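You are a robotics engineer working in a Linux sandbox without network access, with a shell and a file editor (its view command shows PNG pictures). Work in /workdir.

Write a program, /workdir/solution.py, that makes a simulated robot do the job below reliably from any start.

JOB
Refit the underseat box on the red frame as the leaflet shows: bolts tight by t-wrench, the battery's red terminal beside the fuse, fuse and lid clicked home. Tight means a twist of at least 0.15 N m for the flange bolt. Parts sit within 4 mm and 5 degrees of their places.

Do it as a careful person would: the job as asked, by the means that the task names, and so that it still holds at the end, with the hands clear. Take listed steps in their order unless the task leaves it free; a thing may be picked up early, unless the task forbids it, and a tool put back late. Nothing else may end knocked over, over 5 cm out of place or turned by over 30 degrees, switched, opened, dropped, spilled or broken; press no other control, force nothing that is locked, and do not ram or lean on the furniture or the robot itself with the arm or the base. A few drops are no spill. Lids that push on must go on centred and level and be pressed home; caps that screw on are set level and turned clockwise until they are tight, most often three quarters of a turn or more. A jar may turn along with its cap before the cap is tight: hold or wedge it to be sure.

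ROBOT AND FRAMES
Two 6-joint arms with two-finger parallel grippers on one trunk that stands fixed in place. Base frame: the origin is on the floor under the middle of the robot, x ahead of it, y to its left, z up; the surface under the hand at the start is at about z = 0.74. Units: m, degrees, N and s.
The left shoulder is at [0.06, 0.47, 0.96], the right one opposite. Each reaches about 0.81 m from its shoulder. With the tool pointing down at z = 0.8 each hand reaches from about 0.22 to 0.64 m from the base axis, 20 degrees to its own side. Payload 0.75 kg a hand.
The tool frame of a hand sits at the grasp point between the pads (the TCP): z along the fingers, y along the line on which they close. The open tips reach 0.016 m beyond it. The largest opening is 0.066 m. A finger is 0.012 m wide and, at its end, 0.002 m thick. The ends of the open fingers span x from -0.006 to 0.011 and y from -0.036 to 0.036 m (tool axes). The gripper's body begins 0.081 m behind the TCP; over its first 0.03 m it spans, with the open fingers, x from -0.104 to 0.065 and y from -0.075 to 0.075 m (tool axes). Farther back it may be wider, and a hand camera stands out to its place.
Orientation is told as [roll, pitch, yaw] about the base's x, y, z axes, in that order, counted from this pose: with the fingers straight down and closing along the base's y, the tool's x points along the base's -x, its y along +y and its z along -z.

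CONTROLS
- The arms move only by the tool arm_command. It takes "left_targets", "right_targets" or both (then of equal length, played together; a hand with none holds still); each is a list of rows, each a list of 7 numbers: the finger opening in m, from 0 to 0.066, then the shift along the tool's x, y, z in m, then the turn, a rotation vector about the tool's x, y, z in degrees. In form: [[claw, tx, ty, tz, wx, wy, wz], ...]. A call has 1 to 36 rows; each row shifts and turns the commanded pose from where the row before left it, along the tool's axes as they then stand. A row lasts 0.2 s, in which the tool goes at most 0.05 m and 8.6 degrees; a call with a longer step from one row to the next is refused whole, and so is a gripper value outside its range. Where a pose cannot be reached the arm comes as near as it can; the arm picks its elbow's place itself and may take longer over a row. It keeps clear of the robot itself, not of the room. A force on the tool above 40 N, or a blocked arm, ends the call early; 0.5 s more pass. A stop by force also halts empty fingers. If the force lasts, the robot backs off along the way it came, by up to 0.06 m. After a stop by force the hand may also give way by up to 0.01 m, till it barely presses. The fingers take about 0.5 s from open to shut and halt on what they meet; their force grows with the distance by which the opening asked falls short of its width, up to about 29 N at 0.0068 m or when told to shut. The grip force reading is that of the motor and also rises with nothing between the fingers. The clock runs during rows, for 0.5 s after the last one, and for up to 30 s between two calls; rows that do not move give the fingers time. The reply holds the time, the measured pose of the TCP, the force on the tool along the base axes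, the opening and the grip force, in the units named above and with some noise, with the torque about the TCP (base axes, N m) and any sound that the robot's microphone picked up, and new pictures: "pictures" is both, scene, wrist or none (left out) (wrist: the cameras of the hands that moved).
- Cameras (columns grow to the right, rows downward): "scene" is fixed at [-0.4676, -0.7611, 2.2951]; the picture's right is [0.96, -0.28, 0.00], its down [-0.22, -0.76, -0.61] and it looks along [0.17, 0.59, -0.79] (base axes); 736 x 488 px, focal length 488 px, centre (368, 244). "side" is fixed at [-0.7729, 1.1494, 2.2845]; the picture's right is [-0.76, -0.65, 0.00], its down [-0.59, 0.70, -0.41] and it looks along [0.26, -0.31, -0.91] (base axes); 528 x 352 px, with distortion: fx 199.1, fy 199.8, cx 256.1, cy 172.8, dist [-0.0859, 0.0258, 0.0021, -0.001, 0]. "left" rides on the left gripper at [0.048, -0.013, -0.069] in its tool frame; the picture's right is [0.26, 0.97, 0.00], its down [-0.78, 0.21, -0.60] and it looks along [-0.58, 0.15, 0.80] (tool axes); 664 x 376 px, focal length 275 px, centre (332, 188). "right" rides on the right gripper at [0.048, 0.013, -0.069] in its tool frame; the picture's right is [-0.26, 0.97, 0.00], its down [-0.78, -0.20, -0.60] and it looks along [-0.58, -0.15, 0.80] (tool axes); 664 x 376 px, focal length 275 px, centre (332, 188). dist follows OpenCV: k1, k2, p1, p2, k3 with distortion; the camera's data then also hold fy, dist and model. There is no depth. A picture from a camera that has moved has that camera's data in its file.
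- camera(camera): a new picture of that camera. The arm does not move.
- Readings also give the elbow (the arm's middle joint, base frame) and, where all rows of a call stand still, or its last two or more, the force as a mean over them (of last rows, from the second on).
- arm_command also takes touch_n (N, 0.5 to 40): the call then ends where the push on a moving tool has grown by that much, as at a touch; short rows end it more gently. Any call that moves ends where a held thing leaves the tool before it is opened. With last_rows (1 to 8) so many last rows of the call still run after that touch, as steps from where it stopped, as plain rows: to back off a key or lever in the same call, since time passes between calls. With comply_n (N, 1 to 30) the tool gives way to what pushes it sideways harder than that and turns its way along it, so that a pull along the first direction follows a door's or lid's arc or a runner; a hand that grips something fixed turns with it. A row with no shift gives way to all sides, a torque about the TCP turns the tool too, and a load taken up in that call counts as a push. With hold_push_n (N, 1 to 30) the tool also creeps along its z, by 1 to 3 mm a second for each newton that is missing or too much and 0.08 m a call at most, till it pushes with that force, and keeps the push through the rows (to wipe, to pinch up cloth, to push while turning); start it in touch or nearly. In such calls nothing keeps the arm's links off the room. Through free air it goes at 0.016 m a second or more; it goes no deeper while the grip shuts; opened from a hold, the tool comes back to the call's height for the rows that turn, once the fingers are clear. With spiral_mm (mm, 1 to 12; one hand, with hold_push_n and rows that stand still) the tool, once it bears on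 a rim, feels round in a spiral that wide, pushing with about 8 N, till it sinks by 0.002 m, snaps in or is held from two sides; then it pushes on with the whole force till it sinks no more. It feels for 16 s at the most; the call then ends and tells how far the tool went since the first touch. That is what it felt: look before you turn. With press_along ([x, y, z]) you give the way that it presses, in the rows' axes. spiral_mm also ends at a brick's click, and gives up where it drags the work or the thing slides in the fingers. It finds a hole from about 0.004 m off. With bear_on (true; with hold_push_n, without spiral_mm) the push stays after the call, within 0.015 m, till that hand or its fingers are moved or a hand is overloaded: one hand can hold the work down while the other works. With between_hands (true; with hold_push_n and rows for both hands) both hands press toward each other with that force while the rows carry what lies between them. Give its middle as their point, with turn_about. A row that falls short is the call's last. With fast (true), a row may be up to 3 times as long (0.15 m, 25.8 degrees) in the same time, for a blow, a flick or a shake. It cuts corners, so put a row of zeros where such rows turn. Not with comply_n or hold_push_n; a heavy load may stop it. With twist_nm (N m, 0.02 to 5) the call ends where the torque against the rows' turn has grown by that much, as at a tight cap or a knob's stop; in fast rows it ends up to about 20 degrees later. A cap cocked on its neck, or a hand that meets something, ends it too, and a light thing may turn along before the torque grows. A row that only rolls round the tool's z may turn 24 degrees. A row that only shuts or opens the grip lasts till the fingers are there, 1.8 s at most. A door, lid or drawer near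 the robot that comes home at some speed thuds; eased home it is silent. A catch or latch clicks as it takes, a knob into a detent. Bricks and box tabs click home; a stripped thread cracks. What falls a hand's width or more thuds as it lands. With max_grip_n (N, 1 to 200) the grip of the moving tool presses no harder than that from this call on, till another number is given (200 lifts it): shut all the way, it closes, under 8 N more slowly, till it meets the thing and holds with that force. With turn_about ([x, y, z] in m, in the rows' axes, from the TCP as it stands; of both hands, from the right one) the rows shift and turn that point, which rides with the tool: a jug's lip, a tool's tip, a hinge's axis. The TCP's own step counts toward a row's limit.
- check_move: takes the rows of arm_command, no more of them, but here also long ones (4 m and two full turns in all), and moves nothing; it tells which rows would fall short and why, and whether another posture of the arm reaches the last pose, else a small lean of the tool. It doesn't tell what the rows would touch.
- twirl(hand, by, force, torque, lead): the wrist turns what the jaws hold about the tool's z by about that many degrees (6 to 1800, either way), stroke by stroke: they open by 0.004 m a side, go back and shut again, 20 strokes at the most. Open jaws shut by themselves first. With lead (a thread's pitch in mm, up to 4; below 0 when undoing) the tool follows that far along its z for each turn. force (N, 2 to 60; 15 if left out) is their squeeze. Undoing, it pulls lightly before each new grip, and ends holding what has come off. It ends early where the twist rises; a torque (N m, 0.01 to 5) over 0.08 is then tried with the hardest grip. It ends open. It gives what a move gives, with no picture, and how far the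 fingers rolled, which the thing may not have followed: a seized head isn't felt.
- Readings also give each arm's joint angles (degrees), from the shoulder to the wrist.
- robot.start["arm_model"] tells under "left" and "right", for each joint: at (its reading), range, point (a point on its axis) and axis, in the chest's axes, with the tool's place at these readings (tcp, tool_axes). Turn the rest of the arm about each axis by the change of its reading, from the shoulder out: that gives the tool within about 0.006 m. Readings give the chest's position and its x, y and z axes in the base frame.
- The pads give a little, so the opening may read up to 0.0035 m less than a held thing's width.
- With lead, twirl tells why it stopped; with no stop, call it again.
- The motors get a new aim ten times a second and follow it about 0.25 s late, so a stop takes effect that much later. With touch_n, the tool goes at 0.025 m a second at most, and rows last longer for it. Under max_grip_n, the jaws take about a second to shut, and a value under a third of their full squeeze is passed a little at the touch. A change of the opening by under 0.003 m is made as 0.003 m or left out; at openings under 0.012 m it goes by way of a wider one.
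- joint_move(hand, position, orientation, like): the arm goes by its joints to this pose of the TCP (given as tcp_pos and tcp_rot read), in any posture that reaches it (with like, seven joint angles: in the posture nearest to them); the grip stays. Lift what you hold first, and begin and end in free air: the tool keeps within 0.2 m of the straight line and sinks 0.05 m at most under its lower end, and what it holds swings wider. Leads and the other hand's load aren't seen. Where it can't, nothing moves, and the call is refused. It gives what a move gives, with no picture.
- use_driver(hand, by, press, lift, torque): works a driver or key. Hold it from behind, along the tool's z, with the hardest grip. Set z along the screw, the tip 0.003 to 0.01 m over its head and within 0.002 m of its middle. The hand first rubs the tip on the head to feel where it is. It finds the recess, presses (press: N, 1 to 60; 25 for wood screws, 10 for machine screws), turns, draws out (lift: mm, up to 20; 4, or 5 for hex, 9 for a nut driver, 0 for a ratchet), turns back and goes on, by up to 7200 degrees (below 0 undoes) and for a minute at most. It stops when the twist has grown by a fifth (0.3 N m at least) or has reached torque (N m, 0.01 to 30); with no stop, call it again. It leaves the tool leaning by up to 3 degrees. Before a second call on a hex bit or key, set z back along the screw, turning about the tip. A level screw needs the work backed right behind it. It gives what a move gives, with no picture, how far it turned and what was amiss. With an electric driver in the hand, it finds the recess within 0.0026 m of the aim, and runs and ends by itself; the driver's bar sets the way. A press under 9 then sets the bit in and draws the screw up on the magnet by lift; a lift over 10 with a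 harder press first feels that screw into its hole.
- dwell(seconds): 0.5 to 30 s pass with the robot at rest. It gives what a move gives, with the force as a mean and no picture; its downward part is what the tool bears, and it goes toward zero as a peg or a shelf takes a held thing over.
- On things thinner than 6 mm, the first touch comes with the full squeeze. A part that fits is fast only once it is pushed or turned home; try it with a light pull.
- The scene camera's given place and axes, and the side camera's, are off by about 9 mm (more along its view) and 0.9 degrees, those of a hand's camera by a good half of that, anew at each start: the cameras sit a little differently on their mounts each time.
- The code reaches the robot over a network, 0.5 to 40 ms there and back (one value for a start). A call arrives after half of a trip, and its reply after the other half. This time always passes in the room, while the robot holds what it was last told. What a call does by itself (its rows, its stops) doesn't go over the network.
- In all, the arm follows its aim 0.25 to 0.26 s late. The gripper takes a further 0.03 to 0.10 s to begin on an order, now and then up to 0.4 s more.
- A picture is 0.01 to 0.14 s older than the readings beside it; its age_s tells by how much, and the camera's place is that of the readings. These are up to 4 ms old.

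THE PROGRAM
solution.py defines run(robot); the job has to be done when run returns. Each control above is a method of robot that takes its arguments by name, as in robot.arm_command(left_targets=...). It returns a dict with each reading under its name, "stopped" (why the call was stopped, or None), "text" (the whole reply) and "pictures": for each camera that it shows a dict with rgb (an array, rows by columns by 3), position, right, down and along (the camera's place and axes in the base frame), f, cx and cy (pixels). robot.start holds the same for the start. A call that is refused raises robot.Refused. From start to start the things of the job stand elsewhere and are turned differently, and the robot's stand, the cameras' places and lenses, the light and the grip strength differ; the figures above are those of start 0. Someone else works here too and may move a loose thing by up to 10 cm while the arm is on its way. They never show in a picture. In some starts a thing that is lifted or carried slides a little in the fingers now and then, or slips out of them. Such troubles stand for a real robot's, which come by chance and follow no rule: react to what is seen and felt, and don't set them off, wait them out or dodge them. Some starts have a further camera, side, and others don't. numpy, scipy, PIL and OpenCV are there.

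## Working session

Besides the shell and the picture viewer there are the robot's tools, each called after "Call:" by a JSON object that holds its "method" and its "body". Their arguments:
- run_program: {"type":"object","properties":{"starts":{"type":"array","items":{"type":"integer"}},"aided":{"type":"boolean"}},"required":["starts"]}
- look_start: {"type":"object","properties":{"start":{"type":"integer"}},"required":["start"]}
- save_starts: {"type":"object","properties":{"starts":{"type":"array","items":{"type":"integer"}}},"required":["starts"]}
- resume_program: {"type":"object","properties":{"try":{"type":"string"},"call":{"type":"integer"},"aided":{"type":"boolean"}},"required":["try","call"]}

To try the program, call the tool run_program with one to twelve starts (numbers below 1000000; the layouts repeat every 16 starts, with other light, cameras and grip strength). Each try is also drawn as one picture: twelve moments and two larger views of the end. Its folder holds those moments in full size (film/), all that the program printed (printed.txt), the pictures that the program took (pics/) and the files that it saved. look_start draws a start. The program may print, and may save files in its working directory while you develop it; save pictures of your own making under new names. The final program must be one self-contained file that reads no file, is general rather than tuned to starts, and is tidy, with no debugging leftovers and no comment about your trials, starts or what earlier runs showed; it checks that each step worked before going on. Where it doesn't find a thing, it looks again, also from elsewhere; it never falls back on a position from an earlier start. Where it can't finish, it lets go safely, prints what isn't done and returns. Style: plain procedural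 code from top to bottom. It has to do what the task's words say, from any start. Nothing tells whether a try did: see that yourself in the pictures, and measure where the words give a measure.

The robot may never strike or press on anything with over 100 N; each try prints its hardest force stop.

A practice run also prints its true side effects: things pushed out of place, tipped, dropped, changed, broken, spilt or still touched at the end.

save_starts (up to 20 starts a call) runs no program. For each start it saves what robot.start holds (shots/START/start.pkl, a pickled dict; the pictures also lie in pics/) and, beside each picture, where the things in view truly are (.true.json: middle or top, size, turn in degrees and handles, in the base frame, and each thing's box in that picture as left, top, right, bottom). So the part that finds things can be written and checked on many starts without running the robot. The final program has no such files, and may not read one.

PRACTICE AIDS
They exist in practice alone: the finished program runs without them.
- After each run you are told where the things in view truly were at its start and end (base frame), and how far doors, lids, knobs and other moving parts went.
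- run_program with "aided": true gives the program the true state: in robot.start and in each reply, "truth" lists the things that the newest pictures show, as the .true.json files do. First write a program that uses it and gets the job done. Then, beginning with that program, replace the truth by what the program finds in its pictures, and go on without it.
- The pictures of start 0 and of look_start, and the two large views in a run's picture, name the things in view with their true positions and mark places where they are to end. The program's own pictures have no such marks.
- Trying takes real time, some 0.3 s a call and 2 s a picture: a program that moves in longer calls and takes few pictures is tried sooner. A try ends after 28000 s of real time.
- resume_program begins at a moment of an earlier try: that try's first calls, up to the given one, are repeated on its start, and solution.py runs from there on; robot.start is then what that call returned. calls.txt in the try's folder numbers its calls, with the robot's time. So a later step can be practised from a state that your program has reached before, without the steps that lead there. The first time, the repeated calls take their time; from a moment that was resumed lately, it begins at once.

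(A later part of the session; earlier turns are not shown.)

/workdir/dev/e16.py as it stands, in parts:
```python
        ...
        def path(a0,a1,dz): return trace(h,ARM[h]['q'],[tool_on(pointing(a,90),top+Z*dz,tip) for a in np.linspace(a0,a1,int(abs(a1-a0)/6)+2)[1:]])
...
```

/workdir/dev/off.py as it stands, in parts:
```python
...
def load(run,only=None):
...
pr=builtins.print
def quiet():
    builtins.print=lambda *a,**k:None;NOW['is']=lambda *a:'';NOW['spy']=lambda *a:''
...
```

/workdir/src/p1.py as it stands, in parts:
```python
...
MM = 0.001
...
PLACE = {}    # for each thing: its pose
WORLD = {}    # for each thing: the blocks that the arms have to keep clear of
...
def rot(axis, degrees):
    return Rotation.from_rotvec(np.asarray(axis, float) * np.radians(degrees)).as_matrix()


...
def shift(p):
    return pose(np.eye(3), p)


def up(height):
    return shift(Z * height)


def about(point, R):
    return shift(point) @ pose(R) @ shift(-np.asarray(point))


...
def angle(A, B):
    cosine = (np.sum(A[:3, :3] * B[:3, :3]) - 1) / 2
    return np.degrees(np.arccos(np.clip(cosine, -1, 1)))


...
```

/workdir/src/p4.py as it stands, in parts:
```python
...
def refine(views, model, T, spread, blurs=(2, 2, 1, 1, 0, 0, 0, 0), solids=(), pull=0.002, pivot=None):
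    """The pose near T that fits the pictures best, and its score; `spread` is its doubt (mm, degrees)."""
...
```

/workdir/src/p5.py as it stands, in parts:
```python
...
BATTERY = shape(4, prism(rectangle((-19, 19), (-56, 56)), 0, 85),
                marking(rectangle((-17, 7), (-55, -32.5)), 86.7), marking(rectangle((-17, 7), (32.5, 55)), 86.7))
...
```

```bash
cd /workdir; for r in runs/07[0-2]_*; do echo "== $r"; awk '/== step/{p=($0 ~ /battery/)} p' $r/debug.txt | grep -E "enter|lowered|fitted|Trouble" | cut -c1-170; done
```

```text
== runs/070_start46
   enter 0 0 0 [-0.2 -1.2 23. ] tilt 0.3 az 178.8 yaw -0.0 | TRUE off [ 1.1  0.7 -3.6] yaw -90 tilt 1
   lowered 0.008 [-0.4 -2.3  7.9] tilt 0.2 az -171.3 yaw 0.0 | TRUE off [ 0.9  0.7 -3.7] yaw -90 tilt 1
   fitted [0.5 1.8 0.5] tilt 2.0 az -68.1 yaw -0.4 0.58 | TRUE off [ 2.6  0.2 -4.1] yaw -90 tilt 0
== runs/070_start47
   enter 0 0 0 [-0.7  0.4 22. ] tilt 0.2 az 56.7 yaw -0.2 | TRUE off [ 0.7  0.7 -3.7] yaw -90 tilt 0
   lowered 0.008 [-0.   1.   7.1] tilt 0.0 az -173.6 yaw -0.0 | TRUE off [ 0.1  0.2 -4.6] yaw -90 tilt 0
   fitted [0.2 1.7 0.1] tilt 0.2 az -73.4 yaw -0.2 0.55 | TRUE off [ 0.6 -0.  -4.6] yaw -90 tilt 0
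== runs/070_start48
   enter 0 0 0 [-1.7  1.  23.8] tilt 0.1 az -9.5 yaw 0.1 | TRUE off [ 0.7  1.4 -1.3] yaw -90 tilt 1
   lowered 0.002 [-1.6  2.2  6. ] tilt 0.1 az -34.2 yaw 0.1 | TRUE off [ 0.9  1.4 -1.1] yaw -90 tilt 1
   fitted [ 0.5  0.6 -0.1] tilt 0.2 az 65.6 yaw -0.0 0.54 | TRUE off [ 0.4  0.3 -3.2] yaw -90 tilt 0
== runs/070_start49
   enter 0 0 0 [-0.7 -1.2 22. ] tilt 0.2 az 139.7 yaw -0.2 | TRUE off [-1.2  1.2 -4.2] yaw -90 tilt 0
   lowered 0.015 [-0.9 -1.3 14.3] tilt 0.1 az -175.0 yaw 0.1 | TRUE off [-1.6  1.3 -4.9] yaw -90 tilt 0
   fitted [ 0.3 -0.6  0.5] tilt 0.9 az -166.5 yaw -0.0 0.59 | TRUE off [-1.2  0.7 -4.7] yaw -90 tilt 0
== runs/070_start50
   enter 0 0 0 [-0.9 -0.9 18.8] tilt 0.3 az 69.7 yaw 0.2 | TRUE off [ 0.4  2.  -2.9] yaw -90 tilt 0
   lowered 0.012 [-1.   0.3 13.1] tilt 0.1 az -27.9 yaw -0.0 | TRUE off [ 0.4  1.  -2.7] yaw -90 tilt 0
   fitted [-1.9  2.  -0.8] tilt 1.5 az -51.1 yaw -0.0 0.53 | TRUE off [ 1.1  2.2 -4.5] yaw -90 tilt 0
== runs/070_start53
   enter 0 0 0 [-0.2  1.  21.5] tilt 0.2 az 134.9 yaw 0.3 | TRUE off [-0.3  0.2 -3.4] yaw -90 tilt 1
   lowered 0.015 [-1.   0.7 12.6] tilt 0.4 az 82.3 yaw 0.1 | TRUE off [-0.5  0.8 -3.3] yaw -90 tilt 1
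   fitted [-0.6  0.8  0.4] tilt 0.6 az -108.0 yaw 0.2 0.53 | TRUE off [-0.2 -0.4 -3.5] yaw -90 tilt 0
== runs/070_start57
== runs/070_start61
   enter 0 0 0 [-0.2 -0.2 24.1] tilt 0.2 az 14.4 yaw 0.0 | TRUE off [-1.6  1.1 -3.7] yaw -90 tilt 1
   lowered 0.002 [-0.1 -0.4  1.5] tilt 0.1 az -36.8 yaw 0.1 | TRUE off [-0.9  1.  -3.2] yaw -90 tilt 1
   fitted [-0.7  0.6 -0.3] tilt 0.7 az -144.3 yaw 0.1 0.49 | TRUE off [-1.3  1.2 -4.1] yaw -90 tilt 0
== runs/071_start65
   enter 0 0 0 [-0.6 -1.4 22.7] tilt 0.1 az 136.7 yaw 0.3 | TRUE off [ 0.1  1.1 -4.6] yaw -90 tilt 0
   lowered 0.012 [-0.5 -1.1 13.6] tilt 0.3 az -147.8 yaw 0.3 | TRUE off [ 0.1  1.2 -3.8] yaw -90 tilt 0
   fitted [-0.6  0.7 -0.6] tilt 0.5 az -95.8 yaw 0.1 0.51 | TRUE off [ 0.5  1.1 -5. ] yaw -90 tilt 0
== runs/071_start66
   enter 0 0 0 [-0.4 -2.2 20.7] tilt 0.1 az 125.9 yaw 0.3 | TRUE off [-0.9 -0.4 -3. ] yaw -90 tilt 0
   lowered 0.012 [-0.5 -3.6 11.7] tilt 0.5 az 154.7 yaw 0.4 | TRUE off [-1.3 -1.  -4. ] yaw -90 tilt 0
   fitted [-1.1 -0.5  0.6] tilt 0.2 az -150.3 yaw 0.0 0.55 | TRUE off [-0.4  0.3 -3.1] yaw -90 tilt 0
== runs/071_start68
   enter 0 0 0 [-1.2 -1.2 21.2] tilt 0.3 az 83.0 yaw 0.1 | TRUE off [-0.2  0.7 -3.3] yaw -90 tilt 0
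   lowered 0.008 [-1.2 -1.4  6.4] tilt 0.1 az -5.6 yaw 0.2 | TRUE off [-0.7  0.7 -3.2] yaw -90 tilt 0
   fitted [-0.7 -0.5 -0.3] tilt 0.3 az -125.7 yaw -0.3 0.55 | TRUE off [ 0.1  0.4 -3.9] yaw -90 tilt 0
== runs/071_start69
Trouble: the left arm was stopped in row 7 (left hand): the held thing left the tool; the commanded pose is now the measured one
   enter 0 0 0 [-1.2  0.1 22.6] tilt 0.1 az -179.1 yaw 0.3 | TRUE off [ 1.1  0.8 -2.2] yaw -89 tilt 1
   lowered 0.012 [-1.3  0.  14.3] tilt 0.0 az 19.7 yaw 0.0 | TRUE off [ 0.9  0.8 -2.5] yaw -90 tilt 1
   fitted [-1.   1.2  0.2] tilt 1.0 az -46.7 yaw -0.0 0.51 | TRUE off [ 1.3  1.  -3.6] yaw -90 tilt 0
== runs/071_start73
Trouble: the left arm was stopped in row 5 (left hand): the held thing left the tool; the commanded pose is now the measured one
   enter 0 0 0 [-1.4 -0.7 25.1] tilt 0.3 az -9.3 yaw -0.4 | TRUE off [-1.3  0.1 -3.8] yaw -90 tilt 3
   lowered 0.002 [-1.7 -1.7  2.5] tilt 0.2 az -5.0 yaw -0.2 | TRUE off [-1.3  0.4 -4.4] yaw -89 tilt 3
   fitted [-1.6  0.1  0.1] tilt 1.0 az -18.7 yaw -0.0 0.5 | TRUE off [ 0.3  0.7 -2.8] yaw -90 tilt 0
== runs/071_start77
   enter 0 0 0 [-0.6  0.1 25.8] tilt 0.1 az -15.4 yaw 0.0 | TRUE off [-1.1 -0.5 -3.4] yaw -90 tilt 2
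   lowered 0.002 [-0.8 -0.1  3.7] tilt 0.0 az -103.2 yaw -0.1 | TRUE off [-0.5 -0.2 -3.6] yaw -90 tilt 2
   fitted [-0.7  0.7 -0.6] tilt 0.7 az -29.6 yaw 0.6 0.54 | TRUE off [ 0.1  0.3 -3.9] yaw -90 tilt 0
== runs/071_start81
   enter 0 0 0 [ 0.3  0.7 25.4] tilt 0.3 az -139.2 yaw -0.1 | TRUE off [ 0.3  0.7 -5. ] yaw -90 tilt 0
   lowered 0.012 [-0.7  0.9 13.1] tilt 0.2 az -118.6 yaw -0.1 | TRUE off [ 0.4  0.6 -4.4] yaw -90 tilt 0
   fitted [-1.7  1.4 -0.1] tilt 0.5 az 5.8 yaw 0.0 0.49 | TRUE off [-0.1  1.1 -5.6] yaw -90 tilt 0
== runs/071_start82
   enter 0 0 0 [-0.5  0.1 23.7] tilt 0.3 az 146.0 yaw 0.1 | TRUE off [ 0.4 -1.1 -0.1] yaw -90 tilt 1
   lowered 0.012 [-0.2  0.5 14.4] tilt 0.0 az -145.1 yaw -0.3 | TRUE off [ 0.6 -1.5  0.6] yaw -90 tilt 1
   fitted [ 1.8  1.9 -0.3] tilt 1.2 az -113.4 yaw 0.1 0.54 | TRUE off [ 1.  -1.2 -4.2] yaw -90 tilt 0
== runs/072_start51
   enter 0 0 0 [-0.   1.9 27.6] tilt 0.6 az -122.8 yaw -0.1 | TRUE off [-1.  -0.7 -3.7] yaw -89 tilt 2
   enter -0.6 0 0 [ 1.1  4.2 26.3] tilt 0.7 az -99.3 yaw -0.7 | TRUE off [-0.9 -1.  -4. ] yaw -90 tilt 3
   lowered 0.002 [ 0.3  6.6 21.2] tilt 1.9 az -71.0 yaw -0.8 | TRUE off [-2.3  0.3 -4.2] yaw -90 tilt 9
   fitted [1.  0.4 6.7] tilt 4.2 az -85.7 yaw -2.1 0.27 | TRUE off [ -4.4  -1.1 -10.7] yaw -90 tilt 17
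Trouble: the battery does not sit in its well
   fitted [0.2 3.2 7.5] tilt 7.4 az -92.0 yaw -0.0 0.35 | TRUE off [ -4.8   0.3 -10.6] yaw -90 tilt 17
   enter 0 0 0 [ 2.   0.4 25.9] tilt 0.4 az -155.3 yaw 0.3 | TRUE off [-6.  -1.5 -9.9] yaw -90 tilt 10
   lowered 0.002 [ 3.4  0.6 13.6] tilt 0.5 az -122.8 yaw -0.0 | TRUE off [ -7.1  -2.  -10.2] yaw -90 tilt 12
   fitted [-0.4  1.8  6.5] tilt 5.6 az -97.1 yaw 0.9 0.3 | TRUE off [ -5.7   0.2 -12.5] yaw -90 tilt 17
Trouble: the battery does not sit in its well
   fitted [-3.7  4.5  7.5] tilt 8.1 az -81.9 yaw 0.3 0.4 | TRUE off [ -4.5   1.7 -11.7] yaw -90 tilt 17
   enter 0 0 0 [ 1.   0.6 28.4] tilt 0.1 az -56.5 yaw 0.1 | TRUE off [-1.3 -0.1 -3.3] yaw -90 tilt 0
   enter -0.6 0 0 [ 0.4 -0.2 26.2] tilt 0.2 az -139.7 yaw 0.1 | TRUE off [-1.2 -0.4 -1.6] yaw -90 tilt 1
   lowered 0.002 [0.6 0.9 2.1] tilt 0.4 az -143.0 yaw -0.0 | TRUE off [-0.3 -0.4 -1.6] yaw -90 tilt 0
   fitted [0.2 1.2 0.9] tilt 0.3 az -177.6 yaw -0.2 0.56 | TRUE off [ 0.2 -0.1 -2.8] yaw -90 tilt 0
== runs/072_start52
   enter 0 0 0 [ 2.8  3.  30.5] tilt 0.7 az -117.8 yaw -0.2 | TRUE off [ 0.2  0.2 -2.9] yaw -91 tilt 0
   enter -0.6 0 0 [ 0.1 -0.7 25.7] tilt 0.1 az -78.1 yaw 0.0 | TRUE off [-0.  -0.4 -2.6] yaw -90 tilt 0
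   lowered 0.005 [-0.4 -1.4  5.8] tilt 0.0 az 33.5 yaw -0.0 | TRUE off [-0.7  0.1 -2.5] yaw -90 tilt 0
   fitted [-0.4 -0.4 -0.3] tilt 0.2 az -90.1 yaw -0.1 0.57 | TRUE off [ 0.1  0.1 -3.6] yaw -90 tilt 0
== runs/072_start54
   enter 0 0 0 [-0.3  0.3 24.1] tilt 0.2 az -80.9 yaw 0.3 | TRUE off [ 0.7 -0.  -2.3] yaw -90 tilt 0
   lowered 0.008 [-0.  -1.   8.5] tilt 0.3 az 170.2 yaw 0.1 | TRUE off [ 0.6  0.  -2.9] yaw -90 tilt 0
   fitted [-0.4 -0.2  0.3] tilt 0.4 az -128.8 yaw 0.1 0.55 | TRUE off [ 1.   0.4 -3. ] yaw -90 tilt 0
== runs/072_start56
   enter 0 0 0 [ 0.9 -1.3 23.7] tilt 0.1 az 26.7 yaw -0.2 | TRUE off [-0.9  0.7 -4.7] yaw -90 tilt 1
   lowered 0.002 [ 0.4 -1.3  1.9] tilt 0.2 az 122.4 yaw -0.1 | TRUE off [-1.   1.3 -5.5] yaw -90 tilt 1
   fitted [ 1.2  1.5 -0.5] tilt 0.9 az -112.9 yaw -0.1 0.53 | TRUE off [ 1.   0.7 -3.9] yaw -90 tilt 0
== runs/072_start58
   enter 0 0 0 [-1.7  0.7 22.6] tilt 0.2 az 34.6 yaw 0.2 | TRUE off [ 1.   0.5 -2.8] yaw -90 tilt 1
   lowered 0.008 [-2.  -0.3  7. ] tilt 0.1 az 3.4 yaw -0.2 | TRUE off [ 0.8 -0.2 -3.4] yaw -90 tilt 1
   fitted [ 0.1  1.2 -1.2] tilt 1.2 az -60.1 yaw 0.8 0.5 | TRUE off [ 2.6 -0.6 -4.6] yaw -90 tilt 0
== runs/072_start60
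   enter 0 0 0 [ 0.3  0.3 24.5] tilt 0.1 az 168.2 yaw 0.2 | TRUE off [-0.5  0.  -3.1] yaw -90 tilt 0
   lowered 0.002 [0.5 0.1 4.2] tilt 0.1 az -171.4 yaw -0.1 | TRUE off [ 0.2 -0.1 -2.4] yaw -90 tilt 0
   fitted [-0.4 -0.1 -0.2] tilt 0.2 az 28.3 yaw -0.2 0.57 | TRUE off [ 0.1  0.6 -3.8] yaw -90 tilt 0
== runs/072_start62
   enter 0 0 0 [ 1.5  0.  24.3] tilt 0.1 az 176.5 yaw -0.0 | TRUE off [ 0.8 -0.8 -3.6] yaw -90 tilt 0
   lowered 0.002 [ 1.6 -0.4  1.7] tilt 0.1 az -49.0 yaw -0.0 | TRUE off [ 0.2 -1.  -3.3] yaw -90 tilt 1
   fitted [-1.6 -0.4  0.7] tilt 1.6 az -7.9 yaw -0.3 0.55 | TRUE off [ 0.   1.  -3.2] yaw -90 tilt 0
== runs/072_start89
   enter 0 0 0 [-1.2 -0.9 24.8] tilt 0.2 az 46.2 yaw -0.4 | TRUE off [-1.1 -0.9 -5.1] yaw -90 tilt 3
   lowered 0.002 [-1.6 -1.5  2. ] tilt 0.5 az 41.9 yaw -0.3 | TRUE off [-1.6  0.3 -4.9] yaw -90 tilt 2
   fitted [-0.7  0.2  0. ] tilt 0.6 az -173.7 yaw 0.3 0.6 | TRUE off [-0.3 -0.9 -2.9] yaw -90 tilt 0
```

```bash
cd /workdir; cat dev/off.py | head -90; cat dev/dbg.py | head -120
```

```text
"offline access to the program's functions"
import pickle,sys,glob,time,json
for _f in sorted(glob.glob('/workdir/src/p*.py')): exec(compile(open(_f).read(),_f,'exec'))
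exec(open('/workdir/dev/c0.py').read().split('def cal0')[0])
np.set_printoptions(precision=4,suppress=True,linewidth=200)
class Dummy:
    def __init__(s,n): s.start=pickle.load(open(f'/workdir/shots/{n}/start.pkl','rb'))
    Refused=RuntimeError
    def joint_move(s,**k): return s.start
def cal0():
    for h in HANDS: ARM[h]['base'],ARM[h]['offsets'],ARM[h]['mount']=[np.array(a) for a in CAL0[h]]
begin(Dummy(0));cal0()
def rundir(run): return glob.glob('/workdir/runs/%03d_*'%int(run))[0] if str(run).isdigit() else '/workdir/runs/'+run
def oldviews(run,calls=None):
    L=pickle.load(open(rundir(run)+'/log.pkl','rb'));V=[]
    for i,(n,kw,e,cmd) in enumerate(L):
        if 't' in e: NOW['read']=e
        for h,p in e.get('pictures',{}).items():
            if h in HANDS and (calls is None or i in calls): V.append(place_view(dict(hand=h,rgb=p['rgb'],q=joints(h),gap=opening(h),call=i)))
    return V
def gam(im,g=0.7): return (255*(im/255)**g).astype(np.uint8)
def overlay(v,model,T,size=300,margin=12,g=0.8,solids=(),col=(0,255,0)):
    P,n,w=seen_edges(v,model,T,solids);al=project(v['camera'],at(T,model['points']))
    c=np.clip((al.min(0)+al.max(0))/2,0,[663,375]);r=min(np.ptp(al,axis=0).max()/2+margin,330);s=size/(2*r)
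    M=np.array([[s,0,size/2-s*c[0]],[0,s,size/2-s*c[1]]])
    im=cv2.warpAffine(gam(v['rgb'],g),M,(size,size),flags=cv2.INTER_CUBIC)
    for p in project(v['camera'],P)*s+M[:,2]: cv2.circle(im,tuple(np.clip(p*4,-9999,9999).round().astype(int).tolist()),4,col,-1,shift=2)
    return im
def sheet(ims,cols=4,sc=1,labels=None,out='/workdir/tmp/a.png'):
    ims=[cv2.resize(np.ascontiguousarray(i),None,fx=sc,fy=sc,interpolation=cv2.INTER_AREA if sc<1 else cv2.INTER_CUBIC) for i in ims]
    h=max(i.shape[0] for i in ims);w=max(i.shape[1] for i in ims)
    M=np.zeros((h*((len(ims)+cols-1)//cols),w*cols,3),np.uint8)
    for j,i in enumerate(ims):
        if i.ndim==2: i=np.dstack([i]*3)
        i=i.copy()
        if labels is not None: cv2.putText(i,str(labels[j]),(3,14),0,0.5,(255,255,0),1)
        M[(j//cols)*h:(j//cols)*h+i.shape[0],(j%cols)*w:(j%cols)*w+i.shape[1]]=i
    cv2.imwrite(out,M[:,:,::-1])
def desc(T): return '%s tilt %.1f az %.1f yaw %.1f'%((T[:3,3]*1000).round(1),slant(T[:3,2]),bearing(T[:3,2]),bearing(T[:3,0]))
def load(run,only=None):
    D=pickle.load(open(rundir(run)+'/log.pkl','rb'));ARM.update(D['arm']);[ARM[h].setdefault('bias',np.zeros(3)) for h in HANDS];WORLD.clear();WORLD.update(D['world']);NOW.update(D['now'])
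    PLACE.clear();PLACE.update(D.get('place',{}));TENSORS.clear();NOW['extra']=D.get('extra')
    F=sorted((f for f in glob.glob(rundir(run)+'/pics/*t.png')),key=lambda f:int(f.split('/')[-1].split('_')[0]))[-len(D['pics']):]
    for i,v in enumerate(D['pics']):
        v['number']=(run,i)
        if 'rgb' not in v and (only is None or only(v)): v['rgb']=cv2.imread(F[i])[:,:,::-1].copy();assert v['hand'] in F[i]
        if 'rgb' in v: v['free']=free_pixels(v['hand'],v['gap'])
    return D['pics'],D['log']
def views0():
    "the 153 calibrated views of start 0 before anything was moved"
    V,R,*_=pickle.load(open('/workdir/tmp/kba_full.pkl','rb'));W=[]
    for v,T in zip(V,R[0]): W.append(dict(hand=v['h'],rgb=v['rgb'],camera=T,gap=v['gap'],free=free_pixels(v['h'],v['gap']),call=len(W)))
    return W
def seeing(V,p,far=0.3,border=40):
    out=[]
    for v in V:
        u=project(v['camera'],p);d=np.linalg.norm(v['camera'][:3,3]-p)
        if d<far and border<u[0]<664-border and border<u[1]<376-border and v['free'][int(u[1]),int(u[0])] and (p-v['camera'][:3,3])@v['camera'][:3,2]>0: out.append((d,len(out),v))
    return [v for _,_,v in sorted(out)]
def fitdims(groups,build,p,spread,steps=(1,0.5,0.25),solids=()):
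    "groups: list of [views,T]"
    p=dict(p)
    def sc(p):
        m=build(**p);return np.mean([edge_scores(V,m,T,np.zeros((1,6)),0,solids)[0][0] for V,T in groups])
    for st in steps:
        for g in groups: g[1]=refine(g[0],build(**p),g[1],spread,(1,0,0,0),solids)[0]
        best=sc(p)
        for k in p:
            for d in(st,-st):
                while True:
                    n=dict(p);n[k]+=d;s=sc(n)
                    if s<=best: break
                    p,best=n,s
        print(p,round(best,4),[desc(g[1]) for g in groups])
    return p
def ortho(v,O,ex,ey,w,h,res):
    W,H=int(w/res),int(h/res);T=v['camera']
    A=np.c_[np.array(ex)*res,np.array(ey)*res,np.array(O)-np.array(ex)*res*(W-1)/2-np.array(ey)*res*(H-1)/2-T[:3,3]]
    return cv2.warpPerspective(v['rgb'],LENS@T[:3,:3].T@A,(W,H),flags=cv2.INTER_CUBIC|cv2.WARP_INVERSE_MAP)
def grid(im,res,step=0.01,c=(0,0),sg=(1,1)):
    im=im.copy();H,W=im.shape[:2]
    us=[[(int(round((k*step-c[ax])*sg[ax]/res+(N-1)/2)),k) for k in range(-200,200)] for ax,N in((0,W),(1,H))]
    for ax,N in((0,W),(1,H)):
        us[ax]=[(u,k) for u,k in us[ax] if 0<=u<N]
        for u,k in us[ax]:
            if k%2==0: cv2.putText(im,str(int(round(k*step*1000))),(u-10,12) if ax==0 else (2,u+4),0,0.35,(0,255,255),1)
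    for u,_ in us[0]:
        for w,_ in us[1]: im[w,u]=(0,255,0)
    return im
import builtins
import pickle,time,traceback
np.set_printoptions(suppress=True,linewidth=200,precision=3)
import builtins
_DBG=open('debug.txt','w',buffering=1)
def print(*a,**k):
    builtins.print(*a,file=_DBG)
    if a and str(a[0]).startswith(('Not done','Done','RESULT')): builtins.print(*[str(x)[:600] for x in a])
    if a and a[0]=='Trouble:': TROUBLES.append(str(a[1])[:70])
TROUBLES=[];LOG=[];EXTRA=[];PICS=[];SEEN=set()
_call,_snap=call,snap
def call(control,**kw):
    r=_call(control,**kw)
    if 'truth' in r: NOW['truth']=r['truth']
    for l in r['text'].split('\n'):
        k=l.split(':')[0]
        if not any(s in k for s in('_tcp','_force','_torque','_gap','_joint','_elbow','chest','allow a turn','mean force','age_s','camera','picture','taken','stops so far')) and k!='t' and l.strip(): print('   [%d %s] %s'%(BASE[0]+len(LOG)+1,control,l[:300]))
    LOG.append((control,kw,{k:v for k,v in r.items() if k not in('pictures',)}))
    return r
def snap(h):
    v=_snap(h);v['call']=len(LOG);v['truth']=NOW.get('truth');v['t']=NOW['read']['t'];v['other']=joints(OTHER[h]);PICS.append({k:x for k,x in v.items() if k not in('rgb','free')});return v
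def dump():
    pickle.dump(dict(log=LOG,pics=PICS,arm=ARM,world=WORLD,place=PLACE,extra=EXTRA,now={k:v for k,v in NOW.items() if k not in('robot','is','spy')}),open('log.pkl','wb'))
def desc(T): return '%s tilt %.1f az %.1f yaw %.1f'%((T[:3,3]*1000).round(1),slant(T[:3,2]),bearing(T[:3,2]),bearing(T[:3,0]))
def show(tag,h):
    r=NOW['read'];print('[%d]'%len(LOG),tag,'t',r['t'],'pad',(at(here(h),PAD)*1000).round(1),'miss',((at(here(h),PAD)-at(goal(h),PAD))*1000).round(1),'dq',(joints(h)-ARM[h]['q']).round(1),'F',r[h+'_wrist_force'],'M',r[h+'_ft_torque'],'gap',r[h+'_finger_gap'],r[h+'_finger_force'])
def tell(*names):
    for t in NOW.get('truth') or []:
        if any(n in t['name'] for n in names): print('   truth',t['name'],t['centre'],t['yaw'],t['tilt'],{k:v for k,v in t.items() if k not in('name','centre','yaw','tilt','size','box','foot_top_z')})
_settle=settle
def settle(h,T,point=PAD,*a,**k):
    n=len(LOG);r=_settle(h,T,point,*a,**k)
    print('   settle',r,len(LOG)-n,((at(here(h),point)-at(T,point))*1000).round(1),rvec((here(h)@inv(T))[:3,:3]).round(1));return r
NAMES={'box':'underseat box','battery':'slim battery','lid':'battery lid','fuse':'fuse block','bolt':'flange bolt','wrench':'short t-wrench'}
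def truly(name,P):
    "nearest true thing of that kind in the recent pictures"
    n=name.split()[0];m=KIND[n]['model']['points'];c=at(P,(m.min(0)+m.max(0))/2)
    for v in PICS[::-1][:12]:
        L=[(np.linalg.norm(c-t['centre']),i,t) for i,t in enumerate(v['truth'] or []) if t['name']==NAMES[n]]
        if L and min(L)[0]<0.03:
            t=min(L)[2];return '| TRUE off %s yaw %.0f tilt %.0f'%(((c-t['centre'])*1000).round(1),t['yaw'],t['tilt'])
    return '| none'
def spy(h):
    if 'truth' not in NOW: return ''
    snap(h);return truly(ARM[h]['thing'],held(h))
NOW['extra']=EXTRA;NOW['is']=truly;NOW['spy']=spy
import glob,os
BASE=[0];STOP=[99];TRIES=[9]
_do=do
def state(): return dict(arm=ARM,world=WORLD,place=PLACE,fitted=FITTED,threads={n:(p,[{k:v[k] for k in('hand','q')} for v in V]) for n,(p,V) in THREADS.items()},now={k:v for k,v in NOW.items() if k not in('robot','is','spy','extra')},random=RANDOM.bit_generator.state)
def do(step,arguments):
    k=next((i for i,s in enumerate(STEPS) if s[1:]==(step,arguments)),-1)
    if k>=0:
        call('dwell',seconds=0.5)
        pickle.dump(dict(state(),k=k,calls=BASE[0]+len(LOG)),open('ck_%02d.pkl'%k,'wb'))
    print('== step',k,STEPS[k][0] if k>=0 else 'end','call',BASE[0]+len(LOG),'t',NOW['read']['t'],'cpu %.0f'%time.process_time(),'pics',len(PICS),time.strftime('%H:%M:%S'))
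    if k>=STOP[0]: return False
    def traced(*a):
        try: step(*a)
        except Failed: snapfail();print(''.join(traceback.format_exc().splitlines(True)[3::2][:0]),[f.name for f in traceback.extract_tb(sys.exc_info()[2])]);raise
        except Exception: snapfail();print('CRASH',traceback.format_exc());raise
    n=[0]
    def limited(*a):
        n[0]+=1
        if n[0]>TRIES[0] and k>=0: raise KeyboardInterrupt
        traced(*a)
    try: return _do(limited,arguments)
    except KeyboardInterrupt: return False
import sys
_run,_begin=run,begin
def resume(robot):
    for f in sorted(glob.glob('/workdir/runs/*/ck_*.pkl'),key=os.path.getmtime)[::-1]:
        D=pickle.load(open(f,'rb'));r=D['now']['read']
        if abs(r['t']-robot.start['t'])<0.35 and np.abs(np.subtract(r['left_tcp_pos'],robot.start['left_tcp_pos'])).max()<0.002:
            ARM.update(D['arm']);WORLD.update(D['world']);PLACE.update(D['place']);FITTED.update(D['fitted']);THREADS.update(D.get('threads',{}));NOW.update(D['now']);RANDOM.bit_generator.state=D['random']
            NOW.update(robot=robot,read=robot.start);cv2.setNumThreads(1);BASE[0]=D['calls'];print('resumed',f);return D['k']
    raise RuntimeError('no checkpoint at %s'%robot.start['t'])
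def run(robot):
    try:
        if robot.start['t']==0: return _run(robot)
        left=STEPS[resume(robot):]
        while left and do(*left[0][1:]): left.pop(0)
        do(recover,())
        print('Not done: '+left[0][0] if left else 'Done.')
    except BaseException: print(traceback.format_exc());raise
    finally:
        print('RESULT t',NOW['read']['t'],'cpu %.0f'%time.process_time(),'calls',len(LOG),'pics',len(PICS),'troubles',TROUBLES);dump()
def snapfail():
    tb=sys.exc_info()[2];loc=[]
    while tb:
        f=tb.tb_frame;loc.append((f.f_code.co_name,{k:v for k,v in f.f_locals.items() if isinstance(v,(str,float,int,np.ndarray))}));tb=tb.tb_next
    pickle.dump(dict(state(),loc=loc),open('fail_%d.pkl'%(BASE[0]+len(LOG)),'wb'))
```

```bash
cd /workdir; cat src/p7c.py
```

```text
BOLTS = ['bolt %d' % n for n in (1, 2, 3, 4)]
BENCH = np.array([0.52, 0]), np.array([0.28, 0.66])    # the middle and the half size of what the hands can reach
SURE = 0.27                                            # a large thing that fits with this score is there
COLOURS = np.array([[1, 1, 1], [2, 0, -2], [-1, 2, -1]]).T * [1 / 3, 0.7, 0.7]


def put(name, P):
    """Note where a thing is."""
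    PLACE[name] = P
    WORLD[name] = kind(name)['blocks'](P)


def middle(name, P=None):
    return at(PLACE[name] if P is None else P, np.array(kind(name)['centre']) * MM)


def floors(place):
    """The heights of what a small thing at about a place may lie on."""
    heights = place[2] + np.arange(-24, 16, 0.5) * MM
    columns = [np.r_[xy, 0] + heights[:, None] * Z for xy in ring(6, 4) * MM + place[:2]]
    solid = [heights[distances(column, BOLTS + ['fuse', 'astray']) < 0] for column in columns]
    return {inside[-1] for inside in solid if len(inside)}


def levels(name):
    """The heights above the table on which a thing may lie, once it has been carried about."""
    if name == 'box':
        return np.array([0, BOX_RISE, 45, 80, PLATE_TOP]) * MM
    in_box = [4.4, COLLAR_TOP] + ([] if 'lies' in kind(name) else [34, 99.5])
    return np.array([0] + [BOX_RISE + z for z in in_box if 'box' in FITTED]) * MM


def redness(views, points):
    colours = [cv2.remap(view['rgb'], np.float32(project(view['camera'], points))[None], None, cv2.INTER_LINEAR)
               for view in views]
    return np.mean(np.log(np.array(colours) + 25.0) @ [1, -0.5, -0.5])


def distinctness(view, model, T):
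    """How much the colours within a shape's outline differ from all around it, and suit the thing: the fuse
    is yellow, and a bolt is not brown."""
    pixels = np.clip(project(view['camera'], at(T, model['points'])), 0, [WIDTH - 1, HEIGHT - 1])
    corner = np.maximum(pixels.min(0) - 10, 0).astype(int)
    part = tuple(slice(a, int(b) + 10) for a, b in zip(corner, pixels.max(0)))[::-1]
    free, image = view['free'][part], log_image(dict(rgb=view['rgb'][part]))
    mask = np.zeros_like(free)
    for faces in model['solids']:
        own = (model['points'] @ faces[:, :3].T - faces[:, 3]).max(1) < 0.1 * MM
        cv2.fillConvexPoly(mask, cv2.convexHull(np.int32((pixels[own] - corner) * 8 + 0.5)), 1, shift=3)
    away = cv2.distanceTransform(1 - mask, cv2.DIST_L2, 3)
    inside, around = image[cv2.erode(mask, np.ones((3, 3))) * free > 0], image[(away > 2.5) & (away < 8)]
    if min(len(inside), len(around)) < 10:
        return 0
    gaps = np.percentile(cdist(inside[::len(inside) // 300 + 1] @ COLOURS, around @ COLOURS), 3, axis=1)
    alien = 1.2 - 2 * np.percentile(yellowness(inside), 75) if model is FUSE else np.percentile(inside @ [1, 0, -1], 75)
    return 0.5 * np.mean(gaps / (gaps + 0.08)) - 0.3 * max(0, alien)


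def likeness(name, views, T):
    """The pose near T of the fuse or a bolt, and how well its edges and colours bear it out."""
    model = kind(name)['model']
    T, score = refine(views, model, T, [1, 1, 0.7, 3, 3, 6], (1.3, 1, 1, 0, 0, 0))
    return T, score + sum(distinctness(view, model, T) for view in views) / max(len(views), 1)


def ruled_out(name, P):
    """A small thing cannot be inside another, nor where the fingers keep missing it; and a collar of the box
    only looks like a bolt on its head."""
    centre = middle(name, P)
    collar = cdist(at(inv(PLACE['box']), [centre])[:, :2], HOLES * MM).min() < 0.005 and P[2, 2] < -0.9
    misses = sum(np.linalg.norm(centre - other) < 0.008 for other in NOW['missed'])
    return collar or misses > 2 or distances(centre[None], ('table', 'astray', name))[0] < 0.002


def fit_small(name, views, place):
    """The pose and likeness of a bolt or fuse that lies, in whatever way, close to a place."""
    K, views = kind(name), showing(views, place)[:3]
    grid = np.pad(lattice((-11, 11), (-11, 11), (0, 0), 1.4) / MM, ((0, 0), (0, 3)))
    fits = []
    for R in K['lies']:
        found = []
        for floor, yaw in product(floors(place), range(0, 360 if abs(R[2, 2]) < 0.9 else 180, 18)):
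            T = resting(K['model'], rz(yaw) @ R, np.r_[place[:2], floor])
            scores = edge_scores(views, K['model'], T, grid, 1.3)[0]
            found.append((scores.max(), shift(grid[scores.argmax(), :3] * MM) @ T))
        fits += [likeness(name, views, T) for _, T in sorted(found, key=lambda fit: -fit[0])[:3]]
    return max((fit for fit in fits if not ruled_out(name, fit[0])), key=lambda fit: fit[1], default=(shift(place), 0))


def fit_large(name, views, P):
    """The pose of a thing that stands at about P, or there the other way round, and its score."""
    views = showing(views, middle(name, P))[:6]
    spread = [2.5, 2.5, 1, 0.3, 0.3, 1.5] if P[2, 3] < NOW['table'] + 0.01 * P[2, 2] else [4, 4, 7, 4, 4, 2.5]
    P, score = max((refine(views, kind(name)['model'], P @ pose(rz(turn)), spread) for turn in (0, 180)),
                   key=lambda fit: fit[1])
    if name == 'battery' and views:
        pad = lattice((-16, 6), (34, 54), (86.7, 86.7), 4)
        if redness(views, at(P, pad)) > redness(views, at(P, pad * [1, -1, 1])):
            P, score = refine(views, BATTERY, P @ pose(rz(180)), spread)
    return P, score


def find_large(name, views, centre, reach, heights, R=np.eye(3)):
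    """Find a thing in the views, within `reach` of a place and at one of some heights above the table."""
    fits = [fit_large(name, views, P) for floor in heights
            for P in candidates(views, kind(name)['model'], R, centre, reach, floor)]
    P, score = max(fits, key=lambda fit: fit[1], default=(None, 0))
    print('   found', name, P is not None and desc(P), round(score, 2))  # DBG
    if score > SURE:
        put(name, P)
    return score > SURE


def find_small(names, views, centre, reach, heights):
    """Look closer at each place where the views hint at the fuse or a bolt, until these are all found."""
    hints = [(mark, place) for floor in heights
             for mark, place in specks(names[0], views, centre, reach, NOW['table'] + floor + 0.009)
             if any(abs(place[2] - z - 0.005) < 0.011 for z in floors(place))
             and distances(place + np.outer([0.008, 0.02], Z), ('table', 'rack', 'astray')).min() > 0.003]
    likely, certain = kind(names[0])['scores']
    close, tried, fits = [], [], []
    for _, place in sorted(hints, key=lambda hint: -hint[0]):
        if sum(score > certain for _, score in fits) == len(names) or len(tried) > 12 + 25 * np.max(reach):
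            break
        if any(np.linalg.norm(place - other) < 0.007 for other in tried):
            continue
        tried.append(place)
        if len(showing(close, place, 0.26)) < 2:
            close = close[-20:] + look(np.r_[place[:2], max(floors(place)) + 0.008], 0.19, 2, ('astray',), (0, 35))
        P, score = fit_small(names[0], close, place)
        print('   speck', names[0], (place * 1000).round(), desc(P), round(score, 2), NOW['is'](names[0], P))  # DBG
        same = [fit for fit in fits if np.linalg.norm(middle(names[0], fit[0]) - middle(names[0], P)) < 0.011]
        if score > max([likely] + [fit[1] for fit in same]):
            fits = [fit for fit in fits if not any(fit is other for other in same)] + [(P, score)]
    for name, (P, _) in zip(names, sorted(fits, key=lambda fit: -fit[1])):
        put(name, P)
    return len(fits) >= len(names)


def map_room(marks):
    """From the marks of the survey: the free part of the bench, the leaning leaflet and the room's side."""
    R = rz(wrap(bearing(PLACE['frame'][:3, 0]), 90))
    bench = marks[np.abs(marks[:, 2] - NOW['table']) < 0.002] @ R
    low, high = np.percentile(bench, (0.3, 99.7), axis=0) / MM
    NOW['spots'] = lattice((low[0] + 25, high[0] - 25), (low[1] + 25, high[1] - 25), [NOW['table'] / MM] * 2, 15) @ R.T
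    side = min(-620, low[1] - 70, at(PLACE['box'], outline('box'))[:, 1].min() / MM - 70)
    WORLD['room'] = [TRUNK, block(np.eye(4), (-600, 600), (-1200, side), (0, 2000))]
    heights = marks[:, 2] - NOW['table']
    raised = marks[(heights > 0.025) & (heights < 0.13) & (distances(marks, ('table',)) > 0.02)] - Z * NOW['table']
    best = (0,)
    for yaw in np.arange(-40, 40, 0.5):
        T = pose(rz(yaw) @ ry(-LEAFLET_SLOPE), Z * NOW['table'])
        local = raised @ T[:3, :3]
        for depth in local[::len(local) // 100 + 1, 2]:
            flat = local[np.abs(local[:, 2] - depth) < 0.003]
            best = max(best, (len(flat), T, flat), key=lambda b: b[0])
    if best[0] > 7:
        (_, right, front), (_, left, _) = np.percentile(best[2], (2, 98), axis=0) / MM
        foot = -front / np.tan(np.radians(LEAFLET_SLOPE))
        WORLD['room'].append(block(best[1], (foot, foot + 335), (min(right, left - 450), max(left, right + 450)),
                                   (front - 200, front + 6)))


def explore():
    """Calibrate the arms and find everything."""
    WORLD.clear()
    PLACE.clear()
    WORLD['room'] = UNSEEN
    views = survey()
    marks = calibrate(views)
    for name in ('frame', 'box', 'battery', 'lid', 'rack', 'wrench'):
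        if not find_large(name, views, *BENCH, [STAND_FLOOR * MM * (name == 'wrench')]):
            raise Failed('the %s was not found' % name)
    stand = pose(rz(bearing(PLACE['rack'][:3, 0])), np.r_[PLACE['wrench'][:2, 3], NOW['table']])
    put('stand', stand)
    NOW['bar'] = bearing(PLACE['wrench'][:3, 0])
    map_room(marks)
    if not all([find_small(names, views, *BENCH, [0]) for names in (['fuse'], BOLTS)]) and NOW['chance'] < 2:
        raise Failed('the fuse or a bolt was not found')


def seek(name):
    """Find a thing that isn't where it was: around that place, else anywhere on the bench or in the box."""
    def find(views, centre, reach):
        if 'lies' in kind(name):
            return find_small([name], views, centre, reach, levels(name))
        return find_large(name, views, centre, reach, levels(name), kind(name)['rests'][0])

    found, before = False, WORLD.pop(name, [])
    if name in PLACE:
        last = middle(name)
        size = np.linalg.norm(outline(name) - np.array(kind(name)['centre']) * MM, axis=1).max() / MM
        below = last - np.outer(np.arange(0, 0.6, 0.005), Z)
        centre = below[np.argmax(distances(below) < 0.01)]
        top = (centre[2] - NOW['table']) / MM + min(2 * size, 120)
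        WORLD['astray'] = [block(shift(np.r_[centre[:2], NOW['table']]), *[(-size - 100, size + 100)] * 2, (0, top))]
        WORLD['astray'] += before
        found = find(look(centre, 0.3, 6, list(WORLD), (0, 30)), centre, 0.14)
    if not found and 'box' in FITTED:
        views = [view for x in (-110, 0, 100) for view in
                 look(at(PLACE['box'], np.array([x, 0, 5]) * MM), 0.28, 3, ('astray',), (0, 20))]
        found = find(views, middle('box'), 0.2)
    found = found or find(survey(), *BENCH)
    WORLD.pop('astray', None)
    if not found:
        if before:
            WORLD[name] = before
        raise Failed('the %s was not found' % name)


def in_place(name, views):
    """Tell if the views show a thing about where it is believed to be, and note where exactly."""
    if 'lies' in kind(name):
        P, score = fit_small(name, views, middle(name))
    else:
        P, score = refine(showing(views, middle(name)), kind(name)['model'], PLACE[name], [3, 3, 0.5, 0.2, 0.2, 2.5])
    if views: print('   see', name, desc(P), round(score, 2), NOW['is'](name, P))  # DBG
    there = score > kind(name).get('scores', [SURE])[0]
    if there:
        put(name, P)
    return there


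def locate(name):
    """Look where a thing is now, and also its large neighbours: someone may have moved them."""
    for attempt in range(3):
        if name in WORLD:
            views = look(middle(name), 0.16 if 'lies' in kind(name) else 0.22, 2, (name,))
            if in_place(name, views):
                break
        seek(name)
    else:
        raise Failed('the %s was not found' % name)
    for other in ('battery', 'lid'):
        if other != name and other not in FITTED and np.linalg.norm((middle(other) - middle(name))[:2]) < 0.27:
            if not (other in WORLD and (in_place(other, showing(views, middle(other), 0.3))
                                        or in_place(other, look(middle(other), 0.25, 2, (other,))))):
                seek(other)
```

```bash
cd /workdir; export OMP_NUM_THREADS=1; cat > tmp/t1.py <<'E'
import sys; sys.path.insert(0,'/workdir/dev')
from off import *
quiet()
import re
for run in ['072_start51','072_start52','072_start58']:
    V,L=load(run,lambda v: True if v['call']>1300 else False)
    seat=PLACE['box']@shift(np.array([-111.9,0,4.4])*MM)
    # consecutive pairs of views in which the truth has the battery in the box and no hand holds it
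    for i in range(len(V)-1):
        a,b=V[i],V[i+1]
        if 'rgb' not in a or a['gap']<0.045 or b['gap']<0.045: continue
        t=[t for t in (a['truth'] or []) if t['name']=='slim battery' and np.linalg.norm(np.array(t['centre'])[:2]-seat[:2,3])<0.03]
        if not t: continue
        if not all(0.16<np.linalg.norm(v['camera'][:3,3]-(seat[:3,3]+0.088*Z))<0.24 for v in (a,b)): continue
        out=[]
        for lean in (0,-8,8,-16,16):
            P,s=refine([a,b],BATTERY,up(abs(lean)*0.0009)@seat@about(0.045*Z,rot(X,lean)),[2,2,3,2,2,2],solids=WORLD['box'])
            out.append('%d: %.1f %.2f'%(lean,angle(P,seat),s))
        pr(run,i,a['call'],'true tilt',t[0]['tilt'],out)
E
python tmp/t1.py
```

```text
072_start51 420 1554 true tilt 17 ['0: 4.7 0.27', '-8: 3.8 0.24', '8: 14.8 0.49', '-16: 8.8 0.21', '16: 17.1 0.51']
072_start51 421 1556 true tilt 17 ['0: 4.6 0.29', '-8: 11.0 0.19', '8: 14.2 0.50', '-16: 14.7 0.17', '16: 16.5 0.54']
072_start51 422 1561 true tilt 17 ['0: 4.3 0.37', '-8: 2.2 0.35', '8: 13.3 0.49', '-16: 17.7 0.20', '16: 16.4 0.52']
072_start51 423 1563 true tilt 17 ['0: 4.7 0.31', '-8: 0.9 0.27', '8: 13.0 0.46', '-16: 18.0 0.14', '16: 16.8 0.50']
072_start51 424 1565 true tilt 17 ['0: 5.8 0.33', '-8: 3.0 0.29', '8: 12.8 0.45', '-16: 13.3 0.17', '16: 16.8 0.49']
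072_start51 425 1567 true tilt 17 ['0: 5.3 0.34', '-8: 0.5 0.30', '8: 14.3 0.51', '-16: 6.8 0.23', '16: 16.4 0.53']
072_start51 426 1569 true tilt 17 ['0: 4.3 0.33', '-8: 1.9 0.29', '8: 14.2 0.53', '-16: 11.0 0.22', '16: 16.0 0.55']
072_start51 427 1571 true tilt 17 ['0: 5.0 0.32', '-8: 3.9 0.27', '8: 10.5 0.38', '-16: 18.8 0.14', '16: 16.8 0.50']
072_start51 434 1598 true tilt 17 ['0: 5.9 0.32', '-8: 7.6 0.26', '8: 10.6 0.40', '-16: 15.2 0.23', '16: 17.0 0.48']
072_start51 435 1600 true tilt 17 ['0: 4.5 0.29', '-8: 11.1 0.25', '8: 10.9 0.39', '-16: 13.8 0.24', '16: 16.9 0.48']
072_start51 436 1605 true tilt 17 ['0: 5.8 0.33', '-8: 2.5 0.28', '8: 13.2 0.49', '-16: 13.8 0.14', '16: 17.2 0.56']
072_start51 437 1607 true tilt 17 ['0: 4.1 0.31', '-8: 4.2 0.22', '8: 14.8 0.49', '-16: 10.9 0.17', '16: 16.6 0.53']
072_start51 438 1609 true tilt 17 ['0: 4.0 0.43', '-8: 1.5 0.38', '8: 11.9 0.47', '-16: 11.0 0.29', '16: 14.3 0.49']
072_start51 439 1611 true tilt 17 ['0: 6.5 0.38', '-8: 2.6 0.29', '8: 8.9 0.40', '-16: 12.0 0.25', '16: 16.8 0.53']
072_start51 440 1613 true tilt 17 ['0: 6.6 0.33', '-8: 3.4 0.26', '8: 9.7 0.37', '-16: 10.4 0.21', '16: 16.9 0.52']
072_start51 441 1615 true tilt 17 ['0: 3.0 0.30', '-8: 3.8 0.25', '8: 12.2 0.41', '-16: 10.5 0.21', '16: 17.1 0.55']
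072_start51 454 1675 true tilt 0 ['0: 0.3 0.56', '-8: 1.9 0.54', '8: 1.3 0.55', '-16: 12.9 0.30', '16: 9.1 0.34']
072_start51 455 1677 true tilt 0 ['0: 0.4 0.57', '-8: 1.7 0.55', '8: 1.1 0.56', '-16: 11.3 0.29', '16: 7.0 0.38']
072_start51 456 1680 true tilt 0 ['0: 0.5 0.55', '-8: 3.5 0.53', '8: 2.8 0.52', '-16: 9.8 0.41', '16: 6.4 0.41']
072_start51 457 1682 true tilt 0 ['0: 0.7 0.53', '-8: 1.9 0.50', '8: 1.5 0.51', '-16: 10.2 0.33', '16: 15.4 0.20']
072_start51 458 1684 true tilt 0 ['0: 2.2 0.52', '-8: 6.2 0.50', '8: 5.8 0.51', '-16: 11.9 0.42', '16: 10.0 0.45']
072_start51 470 1739 true tilt 0 ['0: 1.3 0.55', '-8: 2.7 0.53', '8: 2.1 0.54', '-16: 9.5 0.27', '16: 10.2 0.33']
072_start51 471 1741 true tilt 0 ['0: 1.5 0.53', '-8: 2.9 0.47', '8: 3.3 0.52', '-16: 11.3 0.38', '16: 10.0 0.42']
072_start52 350 1341 true tilt 0 ['0: 0.4 0.57', '-8: 1.8 0.55', '8: 2.2 0.54', '-16: 8.9 0.30', '16: 11.0 0.30']
072_start52 351 1343 true tilt 0 ['0: 0.7 0.58', '-8: 2.3 0.55', '8: 1.2 0.56', '-16: 10.9 0.31', '16: 12.1 0.29']
072_start52 352 1346 true tilt 0 ['0: 1.0 0.60', '-8: 2.6 0.58', '8: 1.4 0.59', '-16: 11.9 0.36', '16: 9.3 0.35']
072_start52 353 1348 true tilt 0 ['0: 0.4 0.55', '-8: 0.9 0.54', '8: 1.5 0.54', '-16: 15.8 0.23', '16: 11.6 0.29']
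072_start52 370 1439 true tilt 0 ['0: 0.6 0.56', '-8: 2.2 0.52', '8: 2.1 0.55', '-16: 10.2 0.27', '16: 11.5 0.28']
072_start52 371 1441 true tilt 0 ['0: 0.7 0.55', '-8: 1.3 0.55', '8: 1.0 0.55', '-16: 10.6 0.26', '16: 10.3 0.26']
072_start52 377 1467 true tilt 0 ['0: 3.8 0.24', '-8: 5.4 0.24', '8: 8.9 0.24', '-16: 14.2 0.11', '16: 12.7 0.27']
072_start52 378 1469 true tilt 0 ['0: 4.1 0.22', '-8: 6.9 0.17', '8: 7.0 0.21', '-16: 13.2 0.12', '16: 11.8 0.19']
072_start58 608 2219 true tilt 0 ['0: 1.6 0.49', '-8: 1.8 0.47', '8: 3.6 0.47', '-16: 10.5 0.37', '16: 9.2 0.34']
072_start58 609 2221 true tilt 0 ['0: 2.3 0.51', '-8: 2.4 0.51', '8: 3.4 0.49', '-16: 7.0 0.31', '16: 9.6 0.30']
072_start58 610 2225 true tilt 0 ['0: 1.6 0.57', '-8: 2.8 0.55', '8: 2.9 0.55', '-16: 10.0 0.41', '16: 9.6 0.44']
072_start58 611 2227 true tilt 0 ['0: 1.0 0.55', '-8: 1.6 0.52', '8: 3.2 0.51', '-16: 12.9 0.27', '16: 10.5 0.31']
072_start58 624 2287 true tilt 0 ['0: 1.0 0.51', '-8: 0.9 0.50', '8: 2.5 0.51', '-16: 8.3 0.36', '16: 8.7 0.40']
072_start58 625 2289 true tilt 0 ['0: 1.3 0.45', '-8: 0.6 0.43', '8: 2.1 0.45', '-16: 16.2 0.16', '16: 11.8 0.27']
```

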